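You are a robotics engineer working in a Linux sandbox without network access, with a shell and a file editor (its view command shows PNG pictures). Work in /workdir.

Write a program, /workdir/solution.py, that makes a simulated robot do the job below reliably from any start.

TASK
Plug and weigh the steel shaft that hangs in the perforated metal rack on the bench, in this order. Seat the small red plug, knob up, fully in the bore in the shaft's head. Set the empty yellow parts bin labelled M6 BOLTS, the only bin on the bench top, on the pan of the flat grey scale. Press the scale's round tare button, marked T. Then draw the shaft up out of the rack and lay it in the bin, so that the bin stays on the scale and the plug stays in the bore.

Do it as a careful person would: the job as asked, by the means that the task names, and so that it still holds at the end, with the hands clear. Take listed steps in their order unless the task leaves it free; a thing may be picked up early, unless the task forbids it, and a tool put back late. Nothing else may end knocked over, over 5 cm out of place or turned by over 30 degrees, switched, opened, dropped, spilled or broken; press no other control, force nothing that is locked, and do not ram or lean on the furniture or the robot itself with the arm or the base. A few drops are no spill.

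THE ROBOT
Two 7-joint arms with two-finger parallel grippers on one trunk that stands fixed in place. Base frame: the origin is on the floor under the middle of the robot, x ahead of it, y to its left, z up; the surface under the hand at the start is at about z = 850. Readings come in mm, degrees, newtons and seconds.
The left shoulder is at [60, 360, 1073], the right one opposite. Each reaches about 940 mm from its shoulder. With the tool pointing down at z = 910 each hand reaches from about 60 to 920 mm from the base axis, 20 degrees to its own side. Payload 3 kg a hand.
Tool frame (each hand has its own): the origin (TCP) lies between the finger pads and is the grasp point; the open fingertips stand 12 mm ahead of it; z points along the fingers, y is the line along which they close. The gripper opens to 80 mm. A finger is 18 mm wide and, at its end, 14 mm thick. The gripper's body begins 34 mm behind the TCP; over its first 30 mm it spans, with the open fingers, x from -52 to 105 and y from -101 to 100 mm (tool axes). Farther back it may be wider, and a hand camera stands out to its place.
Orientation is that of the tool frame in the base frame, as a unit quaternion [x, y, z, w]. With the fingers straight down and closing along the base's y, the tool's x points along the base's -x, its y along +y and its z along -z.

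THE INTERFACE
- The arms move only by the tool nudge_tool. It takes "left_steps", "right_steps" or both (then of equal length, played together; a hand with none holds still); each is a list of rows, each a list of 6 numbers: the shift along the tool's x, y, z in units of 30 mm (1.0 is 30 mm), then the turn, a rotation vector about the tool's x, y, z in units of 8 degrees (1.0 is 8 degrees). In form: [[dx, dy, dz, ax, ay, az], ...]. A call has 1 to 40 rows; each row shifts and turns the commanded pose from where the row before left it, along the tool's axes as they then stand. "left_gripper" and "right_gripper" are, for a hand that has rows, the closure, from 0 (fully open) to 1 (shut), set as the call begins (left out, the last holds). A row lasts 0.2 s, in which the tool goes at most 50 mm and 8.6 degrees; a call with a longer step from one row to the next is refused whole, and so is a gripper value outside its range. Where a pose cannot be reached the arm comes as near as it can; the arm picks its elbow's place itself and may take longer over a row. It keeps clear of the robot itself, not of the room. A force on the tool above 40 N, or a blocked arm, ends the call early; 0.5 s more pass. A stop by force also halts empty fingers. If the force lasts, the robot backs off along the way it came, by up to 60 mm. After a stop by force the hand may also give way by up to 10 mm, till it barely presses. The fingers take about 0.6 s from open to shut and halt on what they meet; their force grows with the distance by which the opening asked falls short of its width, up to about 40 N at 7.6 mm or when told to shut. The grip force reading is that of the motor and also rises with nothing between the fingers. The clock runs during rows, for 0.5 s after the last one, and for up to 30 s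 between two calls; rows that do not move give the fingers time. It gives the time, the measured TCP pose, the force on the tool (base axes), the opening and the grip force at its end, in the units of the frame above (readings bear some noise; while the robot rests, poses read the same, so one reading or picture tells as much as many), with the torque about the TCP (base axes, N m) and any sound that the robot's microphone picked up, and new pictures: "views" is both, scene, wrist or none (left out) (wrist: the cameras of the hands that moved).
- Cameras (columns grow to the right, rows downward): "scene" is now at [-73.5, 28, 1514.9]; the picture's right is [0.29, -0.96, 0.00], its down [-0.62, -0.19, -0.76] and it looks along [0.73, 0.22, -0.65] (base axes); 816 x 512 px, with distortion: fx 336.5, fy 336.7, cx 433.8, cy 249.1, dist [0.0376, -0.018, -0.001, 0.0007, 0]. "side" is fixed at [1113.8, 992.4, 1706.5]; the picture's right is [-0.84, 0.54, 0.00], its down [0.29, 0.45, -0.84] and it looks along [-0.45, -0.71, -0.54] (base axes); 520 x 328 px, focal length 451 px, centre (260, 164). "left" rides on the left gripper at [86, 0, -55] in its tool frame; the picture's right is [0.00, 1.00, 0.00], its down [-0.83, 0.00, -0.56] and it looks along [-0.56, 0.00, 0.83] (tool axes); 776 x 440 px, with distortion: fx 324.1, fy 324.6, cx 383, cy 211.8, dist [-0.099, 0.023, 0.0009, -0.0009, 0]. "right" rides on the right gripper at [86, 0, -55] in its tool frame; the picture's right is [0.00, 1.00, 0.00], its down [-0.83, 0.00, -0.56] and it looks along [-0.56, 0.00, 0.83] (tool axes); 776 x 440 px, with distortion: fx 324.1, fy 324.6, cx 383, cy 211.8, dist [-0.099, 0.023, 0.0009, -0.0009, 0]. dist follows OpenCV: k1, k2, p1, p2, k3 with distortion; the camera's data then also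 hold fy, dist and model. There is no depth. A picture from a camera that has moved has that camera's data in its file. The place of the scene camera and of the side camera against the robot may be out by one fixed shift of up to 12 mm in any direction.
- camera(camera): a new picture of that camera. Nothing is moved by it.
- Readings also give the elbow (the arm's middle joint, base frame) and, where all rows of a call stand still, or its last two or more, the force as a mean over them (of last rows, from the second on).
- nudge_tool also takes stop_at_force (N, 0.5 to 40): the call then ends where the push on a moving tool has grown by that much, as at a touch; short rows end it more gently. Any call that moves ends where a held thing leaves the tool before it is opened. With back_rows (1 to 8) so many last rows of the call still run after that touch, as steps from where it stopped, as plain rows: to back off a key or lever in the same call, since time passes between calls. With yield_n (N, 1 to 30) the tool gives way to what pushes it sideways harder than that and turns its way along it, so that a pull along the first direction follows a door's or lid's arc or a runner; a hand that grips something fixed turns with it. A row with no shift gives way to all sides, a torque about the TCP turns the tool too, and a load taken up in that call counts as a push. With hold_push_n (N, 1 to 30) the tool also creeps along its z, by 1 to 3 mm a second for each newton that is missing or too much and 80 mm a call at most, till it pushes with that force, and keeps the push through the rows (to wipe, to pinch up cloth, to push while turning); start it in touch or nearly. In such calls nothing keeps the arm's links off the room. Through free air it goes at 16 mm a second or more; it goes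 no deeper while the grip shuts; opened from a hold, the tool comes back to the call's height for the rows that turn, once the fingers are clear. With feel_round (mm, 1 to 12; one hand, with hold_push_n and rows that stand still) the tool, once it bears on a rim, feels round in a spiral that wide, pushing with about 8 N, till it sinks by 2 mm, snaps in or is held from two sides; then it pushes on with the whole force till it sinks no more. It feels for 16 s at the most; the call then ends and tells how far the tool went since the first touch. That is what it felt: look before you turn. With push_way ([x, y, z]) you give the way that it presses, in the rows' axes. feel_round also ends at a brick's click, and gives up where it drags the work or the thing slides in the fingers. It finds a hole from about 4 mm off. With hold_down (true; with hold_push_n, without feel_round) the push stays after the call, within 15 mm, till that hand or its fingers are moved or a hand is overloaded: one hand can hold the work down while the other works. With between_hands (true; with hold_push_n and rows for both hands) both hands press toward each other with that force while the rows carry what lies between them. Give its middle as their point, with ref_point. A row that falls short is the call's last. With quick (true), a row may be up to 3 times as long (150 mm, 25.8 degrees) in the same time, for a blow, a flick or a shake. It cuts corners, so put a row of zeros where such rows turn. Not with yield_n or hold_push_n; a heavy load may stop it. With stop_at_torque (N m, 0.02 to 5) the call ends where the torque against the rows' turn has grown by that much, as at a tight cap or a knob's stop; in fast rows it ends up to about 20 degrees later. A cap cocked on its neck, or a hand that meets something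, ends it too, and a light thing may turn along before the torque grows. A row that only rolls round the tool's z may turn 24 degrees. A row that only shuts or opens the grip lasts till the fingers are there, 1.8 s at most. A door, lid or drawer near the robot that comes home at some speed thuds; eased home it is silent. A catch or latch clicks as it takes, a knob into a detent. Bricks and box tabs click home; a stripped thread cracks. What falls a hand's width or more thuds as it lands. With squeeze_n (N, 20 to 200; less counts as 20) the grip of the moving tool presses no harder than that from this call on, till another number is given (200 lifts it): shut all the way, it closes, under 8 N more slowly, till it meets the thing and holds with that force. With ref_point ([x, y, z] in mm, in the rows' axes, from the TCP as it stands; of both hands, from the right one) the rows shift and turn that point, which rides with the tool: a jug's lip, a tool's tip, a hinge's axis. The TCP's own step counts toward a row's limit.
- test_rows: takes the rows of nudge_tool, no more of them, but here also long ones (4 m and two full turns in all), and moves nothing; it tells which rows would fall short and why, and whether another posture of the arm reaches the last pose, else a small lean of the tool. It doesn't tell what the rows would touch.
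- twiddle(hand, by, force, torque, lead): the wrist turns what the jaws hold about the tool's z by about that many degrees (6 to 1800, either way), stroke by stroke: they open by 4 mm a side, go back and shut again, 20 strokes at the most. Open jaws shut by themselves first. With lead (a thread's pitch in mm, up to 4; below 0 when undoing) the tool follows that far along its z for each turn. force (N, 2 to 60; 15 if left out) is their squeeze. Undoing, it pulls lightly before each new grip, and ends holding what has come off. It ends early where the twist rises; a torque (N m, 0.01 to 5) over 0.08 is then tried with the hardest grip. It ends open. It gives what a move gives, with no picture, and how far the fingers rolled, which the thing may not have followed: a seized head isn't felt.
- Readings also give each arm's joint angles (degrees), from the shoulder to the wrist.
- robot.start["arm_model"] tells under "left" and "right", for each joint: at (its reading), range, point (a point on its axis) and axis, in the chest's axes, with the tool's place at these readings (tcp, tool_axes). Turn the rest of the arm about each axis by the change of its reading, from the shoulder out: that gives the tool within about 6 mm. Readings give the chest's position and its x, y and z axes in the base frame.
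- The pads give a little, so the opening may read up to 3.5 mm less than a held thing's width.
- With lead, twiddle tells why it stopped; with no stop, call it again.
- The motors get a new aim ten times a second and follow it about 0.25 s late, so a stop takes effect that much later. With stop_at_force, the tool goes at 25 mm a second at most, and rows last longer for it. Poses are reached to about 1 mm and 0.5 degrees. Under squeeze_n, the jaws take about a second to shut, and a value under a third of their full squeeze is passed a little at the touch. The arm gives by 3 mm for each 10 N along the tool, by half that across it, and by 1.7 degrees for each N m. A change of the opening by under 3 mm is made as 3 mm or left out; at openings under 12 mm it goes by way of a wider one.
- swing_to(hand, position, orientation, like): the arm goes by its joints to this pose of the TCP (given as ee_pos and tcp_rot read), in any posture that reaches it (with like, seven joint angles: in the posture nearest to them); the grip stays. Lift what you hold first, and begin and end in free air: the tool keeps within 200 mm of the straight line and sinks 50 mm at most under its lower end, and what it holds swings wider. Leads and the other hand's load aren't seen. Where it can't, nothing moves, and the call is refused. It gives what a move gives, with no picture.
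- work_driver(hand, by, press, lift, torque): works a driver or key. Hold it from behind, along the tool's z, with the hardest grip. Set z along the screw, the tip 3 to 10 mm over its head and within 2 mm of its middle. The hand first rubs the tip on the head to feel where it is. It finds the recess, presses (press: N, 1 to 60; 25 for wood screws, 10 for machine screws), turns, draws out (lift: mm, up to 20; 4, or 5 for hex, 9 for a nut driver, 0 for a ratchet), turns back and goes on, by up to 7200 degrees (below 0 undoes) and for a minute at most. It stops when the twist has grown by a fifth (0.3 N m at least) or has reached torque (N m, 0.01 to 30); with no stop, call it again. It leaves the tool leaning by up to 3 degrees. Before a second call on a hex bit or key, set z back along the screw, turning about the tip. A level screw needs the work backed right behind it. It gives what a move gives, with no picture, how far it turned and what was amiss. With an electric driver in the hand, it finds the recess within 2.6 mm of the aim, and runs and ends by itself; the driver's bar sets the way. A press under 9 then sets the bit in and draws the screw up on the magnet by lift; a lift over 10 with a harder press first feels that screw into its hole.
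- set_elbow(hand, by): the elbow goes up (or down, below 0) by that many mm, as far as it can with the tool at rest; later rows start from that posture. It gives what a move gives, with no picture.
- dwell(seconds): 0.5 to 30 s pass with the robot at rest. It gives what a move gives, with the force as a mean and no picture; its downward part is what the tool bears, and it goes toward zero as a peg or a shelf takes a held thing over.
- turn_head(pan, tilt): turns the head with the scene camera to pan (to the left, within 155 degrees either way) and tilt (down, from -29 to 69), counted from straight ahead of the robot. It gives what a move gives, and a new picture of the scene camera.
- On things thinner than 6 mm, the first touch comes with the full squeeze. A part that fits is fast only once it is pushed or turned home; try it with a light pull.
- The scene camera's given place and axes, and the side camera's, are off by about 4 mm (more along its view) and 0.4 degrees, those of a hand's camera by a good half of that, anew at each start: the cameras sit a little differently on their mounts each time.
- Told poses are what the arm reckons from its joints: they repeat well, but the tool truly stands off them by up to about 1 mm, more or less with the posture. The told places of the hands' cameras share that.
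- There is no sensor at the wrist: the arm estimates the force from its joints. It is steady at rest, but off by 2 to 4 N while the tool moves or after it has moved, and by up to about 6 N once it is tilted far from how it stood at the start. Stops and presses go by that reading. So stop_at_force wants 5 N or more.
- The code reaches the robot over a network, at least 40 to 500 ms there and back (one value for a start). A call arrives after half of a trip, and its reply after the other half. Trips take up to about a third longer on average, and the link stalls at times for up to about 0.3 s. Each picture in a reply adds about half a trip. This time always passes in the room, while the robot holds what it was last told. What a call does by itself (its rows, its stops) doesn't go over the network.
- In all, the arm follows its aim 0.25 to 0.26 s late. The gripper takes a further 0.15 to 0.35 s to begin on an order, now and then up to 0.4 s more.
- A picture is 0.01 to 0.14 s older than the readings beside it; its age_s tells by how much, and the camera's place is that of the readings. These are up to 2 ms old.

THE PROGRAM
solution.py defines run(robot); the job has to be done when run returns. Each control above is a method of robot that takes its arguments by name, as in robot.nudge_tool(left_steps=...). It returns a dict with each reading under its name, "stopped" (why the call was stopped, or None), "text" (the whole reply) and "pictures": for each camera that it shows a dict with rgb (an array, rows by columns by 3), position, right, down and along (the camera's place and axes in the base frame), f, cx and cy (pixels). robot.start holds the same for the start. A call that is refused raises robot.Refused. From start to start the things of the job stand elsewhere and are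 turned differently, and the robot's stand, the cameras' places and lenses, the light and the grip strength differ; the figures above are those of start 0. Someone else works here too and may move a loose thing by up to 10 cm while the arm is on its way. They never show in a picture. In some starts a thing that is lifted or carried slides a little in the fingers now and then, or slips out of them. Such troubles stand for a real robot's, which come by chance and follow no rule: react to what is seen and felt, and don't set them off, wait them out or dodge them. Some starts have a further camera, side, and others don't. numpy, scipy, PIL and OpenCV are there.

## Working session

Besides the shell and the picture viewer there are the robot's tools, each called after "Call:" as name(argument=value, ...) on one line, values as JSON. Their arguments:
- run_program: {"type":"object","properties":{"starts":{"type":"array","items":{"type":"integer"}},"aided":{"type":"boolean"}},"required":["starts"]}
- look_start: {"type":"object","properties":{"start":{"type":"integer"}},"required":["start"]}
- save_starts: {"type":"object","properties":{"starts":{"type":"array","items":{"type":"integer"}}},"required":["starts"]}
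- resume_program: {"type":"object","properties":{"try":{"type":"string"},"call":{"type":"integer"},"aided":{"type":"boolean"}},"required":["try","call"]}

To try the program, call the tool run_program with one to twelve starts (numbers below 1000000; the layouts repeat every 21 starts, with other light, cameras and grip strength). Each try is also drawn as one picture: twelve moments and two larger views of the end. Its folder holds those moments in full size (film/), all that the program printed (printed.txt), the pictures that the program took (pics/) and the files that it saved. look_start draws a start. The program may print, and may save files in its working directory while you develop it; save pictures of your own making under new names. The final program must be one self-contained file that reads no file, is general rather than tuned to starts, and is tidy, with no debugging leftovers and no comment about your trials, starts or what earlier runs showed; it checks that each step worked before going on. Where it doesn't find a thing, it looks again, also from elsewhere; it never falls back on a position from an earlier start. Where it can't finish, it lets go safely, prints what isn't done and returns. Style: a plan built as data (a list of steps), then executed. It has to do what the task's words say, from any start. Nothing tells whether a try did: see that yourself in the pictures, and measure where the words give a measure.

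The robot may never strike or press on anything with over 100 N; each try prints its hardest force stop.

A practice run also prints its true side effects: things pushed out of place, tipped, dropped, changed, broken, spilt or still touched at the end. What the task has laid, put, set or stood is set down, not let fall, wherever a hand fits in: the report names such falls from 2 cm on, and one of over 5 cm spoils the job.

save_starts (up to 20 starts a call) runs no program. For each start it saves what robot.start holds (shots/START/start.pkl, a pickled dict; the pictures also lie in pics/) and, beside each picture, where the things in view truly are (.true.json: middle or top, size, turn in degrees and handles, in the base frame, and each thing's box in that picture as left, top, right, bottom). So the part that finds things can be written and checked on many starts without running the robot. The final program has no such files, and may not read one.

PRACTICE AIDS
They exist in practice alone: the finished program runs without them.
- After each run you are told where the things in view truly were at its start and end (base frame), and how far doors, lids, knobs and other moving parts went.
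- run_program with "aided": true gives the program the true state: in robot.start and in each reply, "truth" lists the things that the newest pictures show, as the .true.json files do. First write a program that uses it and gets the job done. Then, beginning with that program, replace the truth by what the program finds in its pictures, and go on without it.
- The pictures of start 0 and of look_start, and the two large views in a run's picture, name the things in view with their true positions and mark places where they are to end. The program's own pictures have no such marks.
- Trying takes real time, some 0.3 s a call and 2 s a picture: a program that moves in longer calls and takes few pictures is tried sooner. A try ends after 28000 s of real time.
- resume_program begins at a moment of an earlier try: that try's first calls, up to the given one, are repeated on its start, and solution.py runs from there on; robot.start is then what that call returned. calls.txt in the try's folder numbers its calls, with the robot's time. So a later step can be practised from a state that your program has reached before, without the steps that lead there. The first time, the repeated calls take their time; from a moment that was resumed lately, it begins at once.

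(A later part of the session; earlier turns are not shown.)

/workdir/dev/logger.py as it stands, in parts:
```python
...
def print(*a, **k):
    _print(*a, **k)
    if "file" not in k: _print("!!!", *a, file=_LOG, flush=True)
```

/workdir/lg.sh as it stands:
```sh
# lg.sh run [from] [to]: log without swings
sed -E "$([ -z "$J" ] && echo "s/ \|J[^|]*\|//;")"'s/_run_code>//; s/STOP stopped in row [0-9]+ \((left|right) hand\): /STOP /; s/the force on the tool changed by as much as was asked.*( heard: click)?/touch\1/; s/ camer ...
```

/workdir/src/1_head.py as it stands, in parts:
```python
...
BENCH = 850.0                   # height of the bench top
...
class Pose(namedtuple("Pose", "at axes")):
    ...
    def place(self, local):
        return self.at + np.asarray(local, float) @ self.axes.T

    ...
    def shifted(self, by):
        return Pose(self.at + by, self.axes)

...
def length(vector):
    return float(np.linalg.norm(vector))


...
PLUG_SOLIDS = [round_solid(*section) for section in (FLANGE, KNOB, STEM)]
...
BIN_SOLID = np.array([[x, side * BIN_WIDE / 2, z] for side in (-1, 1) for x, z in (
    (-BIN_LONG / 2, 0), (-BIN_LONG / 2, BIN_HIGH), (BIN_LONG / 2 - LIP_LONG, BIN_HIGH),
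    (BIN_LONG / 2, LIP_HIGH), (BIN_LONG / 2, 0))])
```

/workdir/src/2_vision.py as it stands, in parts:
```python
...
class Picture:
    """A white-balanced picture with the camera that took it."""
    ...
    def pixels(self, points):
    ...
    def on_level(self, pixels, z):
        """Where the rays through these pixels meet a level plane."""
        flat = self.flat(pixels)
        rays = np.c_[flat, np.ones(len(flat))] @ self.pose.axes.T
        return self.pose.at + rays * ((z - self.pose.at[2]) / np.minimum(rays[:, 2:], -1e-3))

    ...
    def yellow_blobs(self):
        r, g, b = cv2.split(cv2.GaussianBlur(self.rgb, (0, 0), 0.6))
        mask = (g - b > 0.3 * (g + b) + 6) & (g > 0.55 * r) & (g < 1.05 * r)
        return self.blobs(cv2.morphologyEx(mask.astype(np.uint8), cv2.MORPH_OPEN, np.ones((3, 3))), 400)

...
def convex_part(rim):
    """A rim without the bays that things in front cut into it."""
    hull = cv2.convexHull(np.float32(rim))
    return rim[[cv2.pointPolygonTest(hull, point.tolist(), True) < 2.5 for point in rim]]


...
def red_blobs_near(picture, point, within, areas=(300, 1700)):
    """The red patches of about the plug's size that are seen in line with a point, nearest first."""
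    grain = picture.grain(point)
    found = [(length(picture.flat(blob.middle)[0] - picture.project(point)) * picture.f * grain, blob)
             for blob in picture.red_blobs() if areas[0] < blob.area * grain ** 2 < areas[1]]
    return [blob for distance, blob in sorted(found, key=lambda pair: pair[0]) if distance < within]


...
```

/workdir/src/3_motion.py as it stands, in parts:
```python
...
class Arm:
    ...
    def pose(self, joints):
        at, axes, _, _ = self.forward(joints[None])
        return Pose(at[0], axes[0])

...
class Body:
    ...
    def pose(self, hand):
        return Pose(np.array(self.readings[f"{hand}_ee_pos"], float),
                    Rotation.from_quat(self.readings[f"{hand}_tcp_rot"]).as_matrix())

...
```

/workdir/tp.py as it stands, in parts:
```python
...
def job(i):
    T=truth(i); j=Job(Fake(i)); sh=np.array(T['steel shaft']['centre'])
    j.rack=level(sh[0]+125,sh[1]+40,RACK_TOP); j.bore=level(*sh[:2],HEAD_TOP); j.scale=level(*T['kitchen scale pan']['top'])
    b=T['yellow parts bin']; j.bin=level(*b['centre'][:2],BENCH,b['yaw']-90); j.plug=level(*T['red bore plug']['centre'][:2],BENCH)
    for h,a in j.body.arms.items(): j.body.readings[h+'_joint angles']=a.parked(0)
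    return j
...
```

Call:
run_program(starts=[2001,2005,2006,2009])

```text
start 2001: the program ran to its end; ended at 181 s after 100 calls; force stops 0; side effects: none; picture: runs/041_start2001/film.png
truly, at the start (base frame, mm): red bore plug middle [561.0, -355.0, 867.0], turned -44.0 degrees; shaft bore at A4 top [800.0, 182.0, 999.0], turned -90.0 degrees; yellow parts bin middle [575.0, 433.0, 893.0], turned 103.0 degrees; kitchen scale pan top [623.0, -30.0, 868.0], turned -90.0 degrees; kitchen scale tare button middle [519.0, -85.0, 869.0], slid to -0.0 (shut 0.0, open 2.0); steel shaft middle [800.0, 182.0, 948.0], turned -16.0 degrees; kitchen scale middle [605.0, -30.0, 859.0], turned -90.0 degrees
truly, at the end (base frame, mm): red bore plug middle [622.0, 65.0, 899.0], turned 7.0 degrees; shaft bore at A4 top [623.0, 24.0, 895.0], turned -1.0 degrees; yellow parts bin middle [633.0, -32.0, 911.0], turned -179.0 degrees; kitchen scale pan top [623.0, -30.0, 868.0], turned -90.0 degrees; kitchen scale tare button middle [519.0, -85.0, 869.0], slid to -0.0 (shut 0.0, open 2.0); steel shaft middle [624.0, -26.0, 889.0], turned 10.0 degrees
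truly, parts that move: kitchen scale tare button slides from 0 (shut) to 2 (open) mm: -0 at the start, -0 to 1.6 on the way, -0 at the end; clamp wedge bolt slides from 0 (shut) to 72 (open) mm: 0 at the start, 0 to 0 on the way, 0 at the end; right bench drawer slides from 0 (shut) to 340 (open) mm: 0 at the start, 0 to 0 on the way, 0 at the end; leak tester start button slides from 0 (shut) to 4 (open) mm: -0 at the start, -0 to -0 on the way, -0 at the end; leak tester power switch turns from 0 (shut) to 90 (open) degrees: 0 at the start, 0 to 0 on the way, 0 at the end; left bench drawer slides from 0 (shut) to 340 (open) mm: 0 at the start, 0 to 0 on the way, 0 at the end
Done.

start 2005: the program ran to its end; ended at 337 s after 171 calls; force stops 0; side effects: none; picture: runs/041_start2005/film.png
truly, at the start (base frame, mm): red bore plug middle [445.0, -156.0, 867.0], turned -141.0 degrees; shaft bore at A4 top [750.0, 232.0, 999.0], turned -90.0 degrees; yellow parts bin middle [572.0, 331.0, 893.0], turned 180.0 degrees; kitchen scale pan top [573.0, 20.0, 868.0], turned -90.0 degrees; kitchen scale tare button middle [469.0, -35.0, 869.0], slid to -0.0 (shut 0.0, open 2.0); steel shaft middle [750.0, 232.0, 948.0], turned -16.0 degrees; kitchen scale middle [555.0, 20.0, 859.0], turned -90.0 degrees
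truly, at the end (base frame, mm): red bore plug middle [579.0, 110.0, 900.0], turned -27.0 degrees; shaft bore at A4 top [578.0, 70.0, 895.0], turned -3.0 degrees; yellow parts bin middle [579.0, 9.0, 911.0], turned 178.0 degrees; kitchen scale pan top [573.0, 20.0, 868.0], turned -90.0 degrees; kitchen scale tare button middle [469.0, -35.0, 869.0], slid to -0.0 (shut 0.0, open 2.0); steel shaft middle [577.0, 19.0, 889.0], turned 9.0 degrees
truly, parts that move: kitchen scale tare button slides from 0 (shut) to 2 (open) mm: -0 at the start, -0 to 1.6 on the way, -0 at the end; clamp wedge bolt slides from 0 (shut) to 72 (open) mm: 0 at the start, 0 to 0 on the way, 0 at the end; right bench drawer slides from 0 (shut) to 340 (open) mm: 0 at the start, 0 to 0 on the way, 0 at the end; left bench drawer slides from 0 (shut) to 340 (open) mm: 0 at the start, 0 to 0 on the way, 0 at the end
seat the plug in the shaft's bore: the plug is not in the hand
set the bin on the scale: the bin is not in the hand
set the bin on the scale: the bin is not in the hand
lay the shaft in the bin: the shaft is not in the hand
lay the shaft in the bin: the shaft is not in the hand
Done.

start 2006: the program ran to its end; ended at 406 s after 236 calls; force stops 0; side effects: none; picture: runs/041_start2006/film.png
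truly, at the start (base frame, mm): red bore plug middle [641.0, -707.0, 867.0], turned -22.0 degrees; shaft bore at A4 top [750.0, -168.0, 999.0], turned -90.0 degrees; yellow parts bin middle [575.0, 42.0, 893.0], turned -169.0 degrees; kitchen scale pan top [573.0, -380.0, 868.0], turned -90.0 degrees; kitchen scale tare button middle [469.0, -435.0, 869.0], slid to -0.0 (shut 0.0, open 2.0); steel shaft middle [750.0, -168.0, 948.0], turned -16.0 degrees; kitchen scale middle [555.0, -380.0, 859.0], turned -90.0 degrees; clamp wedge bolt middle [920.0, 190.0, 1138.0], slid to 0.0 (shut 0.0, open 72.0)
truly, at the end (base frame, mm): red bore plug middle [572.0, -285.0, 899.0], turned 19.0 degrees; shaft bore at A4 top [573.0, -325.0, 895.0], turned -4.0 degrees; yellow parts bin middle [583.0, -380.0, 911.0], turned 180.0 degrees; kitchen scale pan top [573.0, -380.0, 868.0], turned -90.0 degrees; kitchen scale tare button middle [469.0, -435.0, 869.0], slid to -0.0 (shut 0.0, open 2.0); steel shaft middle [573.0, -376.0, 890.0], turned 5.0 degrees
truly, parts that move: kitchen scale tare button slides from 0 (shut) to 2 (open) mm: -0 at the start, -0 to 1.6 on the way, -0 at the end; clamp wedge bolt slides from 0 (shut) to 72 (open) mm: 0 at the start, 0 to 0 on the way, 0 at the end; right bench drawer slides from 0 (shut) to 340 (open) mm: 0 at the start, 0 to 0 on the way, 0 at the end; leak tester start button slides from 0 (shut) to 4 (open) mm: -0 at the start, -0 to -0 on the way, -0 at the end; left bench drawer slides from 0 (shut) to 340 (open) mm: 0 at the start, 0 to 0 on the way, 0 at the end; leak tester power switch turns from 0 (shut) to 90 (open) degrees: 0 at the start, 0 to 0 on the way, 0 at the end
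set the bin on the scale: the bin is not to be seen
Done.

start 2009: the program ran to its end; ended at 295 s after 143 calls; force stops 0; side effects: none; picture: runs/041_start2009/film.png
truly, at the start (base frame, mm): red bore plug middle [575.0, -367.0, 867.0], turned 157.0 degrees; shaft bore at A4 top [750.0, 82.0, 999.0], turned -90.0 degrees; yellow parts bin middle [523.0, 196.0, 893.0], turned 55.0 degrees; kitchen scale pan top [573.0, -130.0, 868.0], turned -90.0 degrees; kitchen scale tare button middle [469.0, -185.0, 869.0], slid to -0.0 (shut 0.0, open 2.0); steel shaft middle [750.0, 82.0, 948.0], turned -16.0 degrees; kitchen scale middle [555.0, -130.0, 859.0], turned -90.0 degrees
truly, at the end (base frame, mm): red bore plug middle [582.0, -225.0, 899.0], turned 173.0 degrees; shaft bore at A4 top [581.0, -184.0, 895.0], turned 179.0 degrees; yellow parts bin middle [577.0, -125.0, 911.0], turned 3.0 degrees; kitchen scale pan top [573.0, -130.0, 868.0], turned -90.0 degrees; kitchen scale tare button middle [469.0, -185.0, 869.0], slid to -0.0 (shut 0.0, open 2.0); steel shaft middle [580.0, -134.0, 889.0], turned -169.0 degrees
truly, parts that move: kitchen scale tare button slides from 0 (shut) to 2 (open) mm: -0 at the start, -0 to 1.6 on the way, -0 at the end; right bench drawer slides from 0 (shut) to 340 (open) mm: 0 at the start, 0 to 0 on the way, 0 at the end; clamp wedge bolt slides from 0 (shut) to 72 (open) mm: 0 at the start, 0 to 0 on the way, 0 at the end; left bench drawer slides from 0 (shut) to 340 (open) mm: 0 at the start, 0 to 0 on the way, 0 at the end
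seat the plug in the shaft's bore: the plug is not in the hand
set the bin on the scale: the bin is not in the hand
Done.
```

```bash
cd /workdir && sh lg.sh 041_start2006 30 200 | grep -v -E "travel>|swing>" | cut -c1-150 | head -120
```

```text
 30 t=49 seat_plug>insert_plug>press_along r [ 750.9 -170.9 1059.2] F[-0.1  1.8  3. ] g10.9
 31 t=51 seat_plug>insert_plug>feel r [ 750.9 -170.4 1058. ] F[-2.4  1.5  2.8] g10.9 STOP touch
 32 t=53 seat_plug>release>grip r [ 752.1 -170.7 1057.1] F[-0.1  1.2  0.6] g49.9
 33 t=54 attempt>seat_plug>rise r [ 750.9 -170.5 1087.5] F[1.3 1.2 0.9] g49.9
 34 t=55 attempt>seat_plug>move r [ 752.6 -168.5 1157.9] F[0.4 0.4 0.2] g49.9
 35 t=55 attempt>plug_is_seated>picture 'right'}
        share 0.96/0.64
      find_plug_on_shaft -> [ 748.4 -169.4 1021.5] yaw 0.0 (0.4s)
 39 t=65 close_up>inspect>picture 'left'}
      find_scale -> [ 575.9 -381.   868. ] yaw 0.1 (0.6s)
      text_width -> 29.0 (0.0s)
 42 t=71 close_up>inspect>picture 'left'}
        share 0.93/0.65
      find_bin -> [577.6  42.9 850. ] yaw 101.1 (0.1s)
      choose(108) -> ('right', 2, 'azimuth=30 spin=0 early=0') (0.8s)
      choose(120) -> ('right', 15, 'azimuth=0 spin=180 early=0') (1.0s)
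      choose(72) -> ('right', 22, 'wall=1 spin=0 tilt=0 goal=90/0@[ 585.9 -380.9  868. ] sweep=-11 under_way=None higher=0') (0.9s)
 47 t=82 place_bin>begin>can_follow test ok
 48 t=84 attempt>place_bin>move r [505.4  25.  975.5] F[-0.6  1.3  1.4] g59.8
 49 t=84 attempt>place_bin>picture 'right'}
        share 0.80/0.4
      refit_bin -> [576.1  35.2 850. ] yaw 100.4 (0.0s)
 50 t=85 attempt>place_bin>move r [506.9  23.6 956.1] F[-0.3  0.2  0.7] g59.8
 51 t=87 attempt>place_bin>feel r [506.8  23.3 920.7] F[0.1 1.4 1.1] g59.8
 52 t=90 place_bin>grasp>grip r [506.8  23.3 920.9] F[-0.1  1.5  1. ] g2.9
 53 t=94 place_bin>carry>move r [ 512.  -386.1  954.1] F[-2.3  2.1 -1.6] g2.9
 54 t=96 place_bin>settle>feel r [ 512.6 -385.7  939.5] F[-1.6  1.7  0.4] g2.9 STOP touch
 55 t=97 place_bin>settle>feel r [ 512.7 -386.   939.5] F[-1.1  1.7 -0.9] g2.9 STOP touch
 56 t=99 place_bin>release>grip r [ 512.7 -385.9  939.5] F[-1.2  2.   1. ] g35.9
 57 t=100 attempt>place_bin>rise r [ 512.6 -386.3  984.3] F[-2.3 -0.8 -0.5] g35.9
 58 t=102 attempt>place_bin>move r [ 511.8 -386.4 1069.4] F[-0.7  1.8 -0.1] g35.9
 60 t=104 close_up>inspect>picture 'right'}
        share 0.61/0.65
      find_bin -> None (0.1s)
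 62 t=108 views>overview>head_picture turn_head {'pan': -22.9, 'tilt': 41.5}
        share 0.75/0.65
      find_bin -> [ 596.9 -369.6  868. ] yaw 90.3 (0.1s)
 64 t=111 close_up>inspect>picture 'right'}
        share 0.64/0.65
      find_bin -> None (0.1s)
 67 t=116 search>views>picture 'left'}
      find_bin -> None (0.0s)
 70 t=121 search>views>picture 'right'}
        share 0.72/0.65
      find_bin -> [ 588.8 -379.4  868. ] yaw 89.9 (0.1s)
 72 t=124 close_up>inspect>picture 'right'}
        share 0.61/0.65
      find_bin -> None (0.1s)
 75 t=129 search>views>picture 'left'}
      find_bin -> None (0.0s)
 78 t=134 search>views>picture 'right'}
        share 0.64/0.65
      find_bin -> None (0.1s)
 81 t=139 search>views>picture 'left'}
        share 0.78/0.65
      find_bin -> [ 584.2 -378.7  868. ] yaw 89.4 (0.1s)
 84 t=144 close_up>inspect>picture 'right'}
        share 0.63/0.65
      find_bin -> None (0.1s)
 86 t=146 search>views>picture 'right'}
        share 0.66/0.65
      find_bin -> [ 586.7 -372.8  868. ] yaw 89.8 (0.1s)
 88 t=149 close_up>inspect>picture 'right'}
        share 0.55/0.65
      find_bin -> None (0.1s)
 90 t=153 views>overview>head_picture turn_head {'pan': -57.9, 'tilt': 41.5}
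        share 0.67/0.65
      find_bin -> [ 602.8 -369.8  868. ] yaw 90.4 (0.1s)
 92 t=156 close_up>inspect>picture 'right'}
        share 0.61/0.65
      find_bin -> None (0.1s)
 94 t=161 views>overview>head_picture turn_head {'pan': 12.100000000000001, 'tilt': 41.5}
        share 0.81/0.65
      find_bin -> [ 589.5 -369.8  868. ] yaw 90.0 (0.1s)
 96 t=163 close_up>inspect>picture 'right'}
        share 0.62/0.65
      find_bin -> None (0.1s)
 98 t=167 views>overview>head_picture turn_head {'pan': -22.9, 'tilt': 61.5}
        share 0.77/0.65
      find_bin -> [ 598.2 -371.2  868. ] yaw 90.4 (0.1s)
100 t=170 close_up>inspect>picture 'right'}
        share 0.63/0.65
      find_bin -> None (0.1s)
102 t=174 views>overview>head_picture turn_head {'pan': -22.9, 'tilt': 26.5}
        share 0.77/0.65
      find_bin -> [ 594.8 -368.3  868. ] yaw 90.3 (0.1s)
104 t=177 close_up>inspect>picture 'right'}
        share 0.55/0.65
      find_bin -> None (0.1s)
!!! set the bin on the scale: the bin is not to be seen
106 t=180 close_up>inspect>picture 'right'}
      find_scale -> [ 572.9 -378.   868. ] yaw 0.1 (0.7s)
      text_width -> 46.5 (0.0s)
108 t=183 close_up>inspect>picture 'right'}
        share 0.56/0.65
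      find_bin -> None (0.2s)
110 t=186 views>overview>head_picture turn_head {'pan': -22.9, 'tilt': 41.5}
        share 0.77/0.65
      find_bin -> [ 596.8 -369.5  868. ] yaw 90.3 (0.1s)
112 t=189 close_up>inspect>picture 'right'}
        share 0.60/0.65
      find_bin -> None (0.1s)
115 t=195 search>views>picture 'left'}
      find_bin -> None (0.0s)
118 t=200 search>views>picture 'right'}
        share 0.73/0.65
      find_bin -> [ 589.3 -379.5  868. ] yaw 90.1 (0.1s)
120 t=203 close_up>inspect>picture 'right'}
        share 0.62/0.65
      find_bin -> None (0.1s)
123 t=208 search>views>picture 'left'}
      find_bin -> None (0.0s)
126 t=213 search>views>picture 'right'}
        share 0.61/0.65
      find_bin -> None (0.1s)
129 t=219 search>views>picture 'left'}
        share 0.81/0.65
      find_bin -> [ 584.9 -378.6  868. ] yaw 89.4 (0.1s)
132 t=224 close_up>inspect>picture 'right'}
        share 0.57/0.65
```

```bash
cd /workdir && ls runs/041_start2006/pics | grep png | sed -n 13,26p | tr '\n' ' '; cat > /tmp/t6.py <<'E'
import sys,cv2,numpy as np,json,glob,time,re,os
sys.path.insert(0,'/workdir')
from tp import *
from PIL import Image
def load(f):
    d=json.load(open(f[:-4]+'.json')); d['rgb']=np.array(Image.open(f).convert('RGB')); return Picture(d)
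ims=[]
for f in sys.argv[1:]:
    p=load(f); im=cv2.imread(f)
    blob=p.yellow_blobs()[0]; rim=convex_part(blob.rim)
    for u,v in rim: cv2.circle(im,(int(u),int(v)),1,(255,0,0),-1)
    for dz in (1,4,8):
        fit=p.fit(rim,[BIN_SOLID],level,[583,-380,868,90],[60,60,dz,60]); print(f[-13:],dz,fit.pose.at,round(fit.pose.yaw,1),round(fit.share,2))
        if dz==1:
            cv2.polylines(im,[cv2.convexHull(p.pixels(fit.pose.place(BIN_SOLID)).astype(np.int32))],True,(0,0,255),1)
    ims.append(cv2.resize(im,(776,440)))
cv2.imwrite('v/m.png',np.vstack([np.hstack(ims[:2]),np.hstack(ims[2:4])]))
E
python3 /tmp/t6.py $(ls runs/041_start2006/pics/*.png | awk -F/ '{n=substr($4,1,3)+0; if(n>=68) print}' | head -5 | grep -v left)
```

```text
043_right.png 048_left.png 052_left.png 061_right.png 075_right.png 078_scene.png 080_right.png 084_left.png 087_right.png 090_right.png 093_left.png 097_right.png 101_left.png 104_right.png 075_right.png 1 [ 587.5 -383.6  863.4] 90.3 0.58
075_right.png 4 [ 587.6 -381.5  857.4] 89.7 0.86
075_right.png 8 [ 587.6 -381.5  857.1] 89.8 0.86
078_scene.png 1 [ 596.9 -369.6  870.7] 90.3 0.75
078_scene.png 4 [ 588.  -364.8  879.4] 90.7 0.86
078_scene.png 8 [ 585.8 -363.7  881.5] 90.7 0.86
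080_right.png 1 [ 588.9 -377.8  862.8] 90.0 0.55
080_right.png 4 [ 588.8 -380.4  856.6] 89.9 0.91
080_right.png 8 [ 588.9 -380.4  856.5] 89.9 0.91
087_right.png 1 [ 588.8 -379.4  862.7] 89.9 0.72
087_right.png 4 [ 591.7 -380.4  858.2] 89.9 0.9
087_right.png 8 [ 591.8 -380.5  858. ] 89.9 0.9
```

View /workdir/v/m.png

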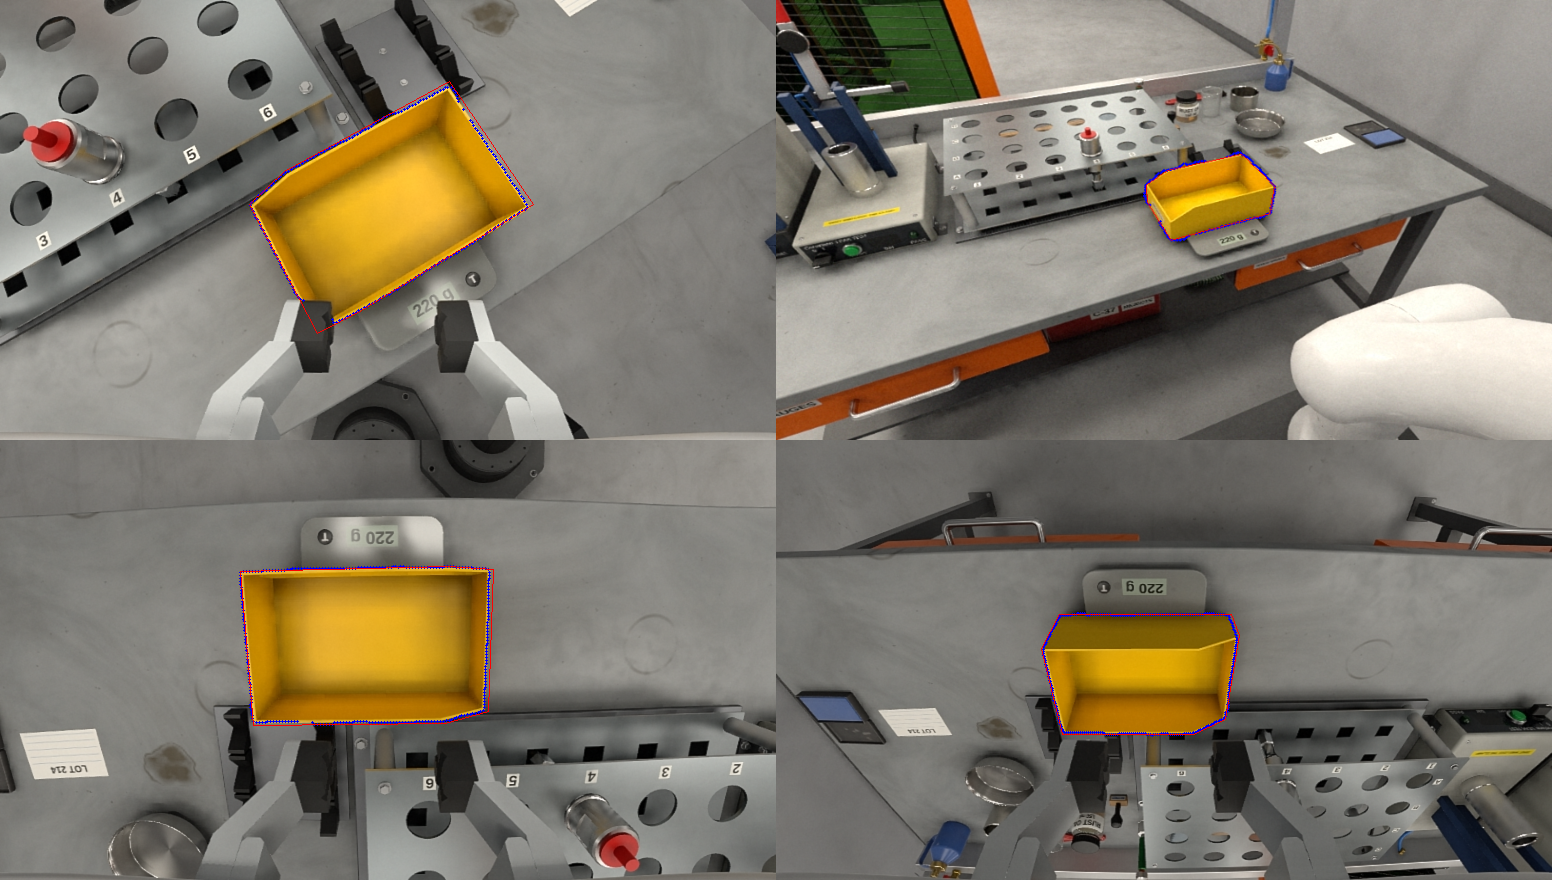

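```bash
cd /workdir && sh lg.sh 041_start2006 0 30 | grep -E -B1 "find_held|find_loose|find_bore"; cat > /tmp/t7.py <<'E'
import sys,cv2,numpy as np,json,glob,time,re,os,pickle
sys.path.insert(0,'/workdir')
from tp import *
from PIL import Image
from multiprocessing import Pool
def load(f):
    d=json.load(open(f[:-4]+'.json')); d['rgb']=np.array(Image.open(f).convert('RGB')); return Picture(d)
def slide(p,pose,z):
    a=p.pose.axes[:,2]; return pose.shifted(a*(z-pose.at[2])/a[2])
def one(d):
    i=int(d.split('start')[1])%21; j=job(i); out=[]; gotbin=0; nplug=0
    for f in sorted(glob.glob(d+'/pics/*t.png')):
        n=int(f.split('/')[-1][:3])
        if n==0: continue
        meta=json.load(open(f[:-4]+'.json')); pos=np.array(meta['position']); al=np.array(meta['along'])
        if n<32 and length(pos-j.plug.at)<300 and nplug<2:
            p=load(f)
            for blob in red_blobs_near(p,j.plug.at+17*Z,12):
                nplug+=1
                x,y,_=p.on_level(blob.middle,BENCH+17)[0]
                fit=p.fit(blob.rim,PLUG_SOLIDS,level,[x,y,BENCH,0],[10,10,2,1])
                out.append(('plug far' if length(pos-j.plug.at)>200 else 'plug near',d,f[-9:],fit.pose.at-j.plug.at,slide(p,fit.pose,BENCH).at-j.plug.at,fit.share))
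        if not gotbin and length(pos+350*al-j.bin.at-40*Z)<35:
            gotbin=1; p=load(f); blob=p.yellow_blobs()[0]; rim=convex_part(blob.rim)
            for dz in (1,4):
                fit=p.fit(rim,[BIN_SOLID],level,[*j.bin.at,j.bin.yaw],[60,60,dz,60]); flip=p.fit(rim,[BIN_SOLID],level,[*j.bin.at,j.bin.yaw+180],[60,60,dz,60])
                out.append((f'bin {dz}',d,f[-9:],fit.pose.at-j.bin.at,slide(p,fit.pose,BENCH).at-j.bin.at,fit.share,flip.share))
    return out
if __name__=='__main__':
    cv2.setNumThreads(1)
    ds={}
    for d in sorted(glob.glob('runs/02[5-9]_*')+glob.glob('runs/03[0-6]_*')+glob.glob('runs/040_*')): ds[d.split('start')[1]]=d
    with Pool(6) as P: R=sum(P.map(one,list(ds.values())),[])
    pickle.dump(R,open('/tmp/R.pkl','wb'))
    for k in ('plug far','plug near','bin 1','bin 4'):
        r=[x for x in R if x[0]==k]; a=np.array([x[3] for x in r]); b=np.array([x[4] for x in r]); s=np.array([x[5] for x in r])
        print(k,len(r),'dz mean %.1f sd %.1f min %.1f max %.1f'%(a[:,2].mean(),a[:,2].std(),a[:,2].min(),a[:,2].max()),'xy rms %.2f max %.1f'%(np.sqrt((a[:,:2]**2).sum(1).mean()),np.linalg.norm(a[:,:2],axis=1).max()),'slid rms %.2f max %.1f'%(np.sqrt((b[:,:2]**2).sum(1).mean()),np.linalg.norm(b[:,:2],axis=1).max()),'share',np.sort(s)[:4].round(2).tolist())
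        if k[0]=='b': print('   flip margins',np.sort([x[5]-x[6] for x in r])[:10].round(3).tolist())
E
OMP_NUM_THREADS=1 OPENBLAS_NUM_THREADS=1 python3 /tmp/t7.py
```

```text
  5 t=11 view_bore>inspect>picture 'right'}
      find_bore -> [ 750.6 -167.9 1038. ] yaw 0.0 (0.1s)
--
  9 t=17 close_up>inspect>picture 'right'}
      find_loose_plug -> [ 640.6 -708.   850. ] yaw -0.0 (0.1s)
--
 13 t=22 approach_plug>sight_bore>picture 'right'}
      find_bore -> [ 752.7 -168.3 1038. ] yaw 0.0 (0.0s)
--
 18 t=27 approach_plug>hover_over_plug>picture 'right'}
      find_loose_plug -> [ 637.9 -705.7  850. ] yaw 0.0 (0.1s)
--
 20 t=28 approach_plug>hover_over_plug>picture 'right'}
      find_loose_plug -> [ 638.2 -706.1  850. ] yaw 0.0 (0.1s)
--
        share 0.62/0.4
      find_held_plug -> [ 755.5 -168.8 1084. ] yaw 15.6 lean 2.9 (0.1s)
plug far 90 dz mean -3.8 sd 2.2 min -11.1 max 1.3 xy rms 2.31 max 5.6 slid rms 2.33 max 5.5 share [0.42, 0.72, 0.92, 0.94]
plug near 77 dz mean -3.1 sd 3.1 min -14.6 max 3.5 xy rms 2.25 max 5.2 slid rms 2.15 max 5.2 share [0.85, 0.88, 0.88, 0.88]
bin 1 87 dz mean -0.5 sd 2.4 min -5.9 max 4.1 xy rms 2.60 max 8.4 slid rms 2.54 max 8.4 share [0.65, 0.74, 0.74, 0.75]
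   flip margins [-0.051, -0.019, 0.024, 0.024, 0.036, 0.043, 0.044, 0.045, 0.048, 0.063]
bin 4 87 dz mean -0.8 sd 3.2 min -9.4 max 5.7 xy rms 2.61 max 8.4 slid rms 2.53 max 8.4 share [0.74, 0.74, 0.75, 0.8]
   flip margins [-0.035, -0.01, -0.008, 0.021, 0.033, 0.036, 0.039, 0.042, 0.042, 0.056]
```

```bash
cd /workdir && ls && wc -l src/*.py && grep -n "60, 60, 1, 60\|10, 10, 1, 5" src/*.py && cat mk.sh ed.py
```

```text
__pycache__
bst.py
cam.py
dev
diag.py
dv.py
ed.py
exp1.py
exp_base.py
ist.py
kin.py
last.sh
lay.py
lg.sh
mc.py
mc2.py
mk.sh
mont.py
pic.sh
pics
red.py
runs
shots
slips.py
sm.sh
solution.py
src
src_bak1
src_bak2
src_bak3
start0
summ.py
t1.py
t10.py
t11.py
t12.py
t13.py
t2.py
t3.py
t4.py
t5.py
t6.py
t7.py
t8.py
t9.py
tk.py
tp.py
tp2.py
tv.py
v
why.py
  166 src/1_head.py
  348 src/2_vision.py
  304 src/3_motion.py
  713 src/4_job.py
 1531 total
src/2_vision.py:258:            fits += [picture.fit(rim, [BIN_SOLID], level, [*middle[:2], floor(middle), yaw], [60, 60, 1, 60])
src/2_vision.py:268:    pose = best_pose([picture.fit(convex_part(blob.rim), [BIN_SOLID], level, [*known.at, known.yaw], [10, 10, 1, 5])
cd /workdir; cat src/[1-4]*.py > solution.py; [ "$1" = clean ] || cat dev/logger.py >> solution.py; python3 -m py_compile solution.py && wc solution.py
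def sub(f,a,b,n=1):
    f={'1':'src/1_head.py','2':'src/2_vision.py','3':'src/3_motion.py','4':'src/4_job.py'}.get(str(f),f)
    s=open(f).read(); assert s.count(a)>=1,(f,a); s=s.replace(a,b) if n==0 else s.replace(a,b,n); open(f,'w').write(s)
```

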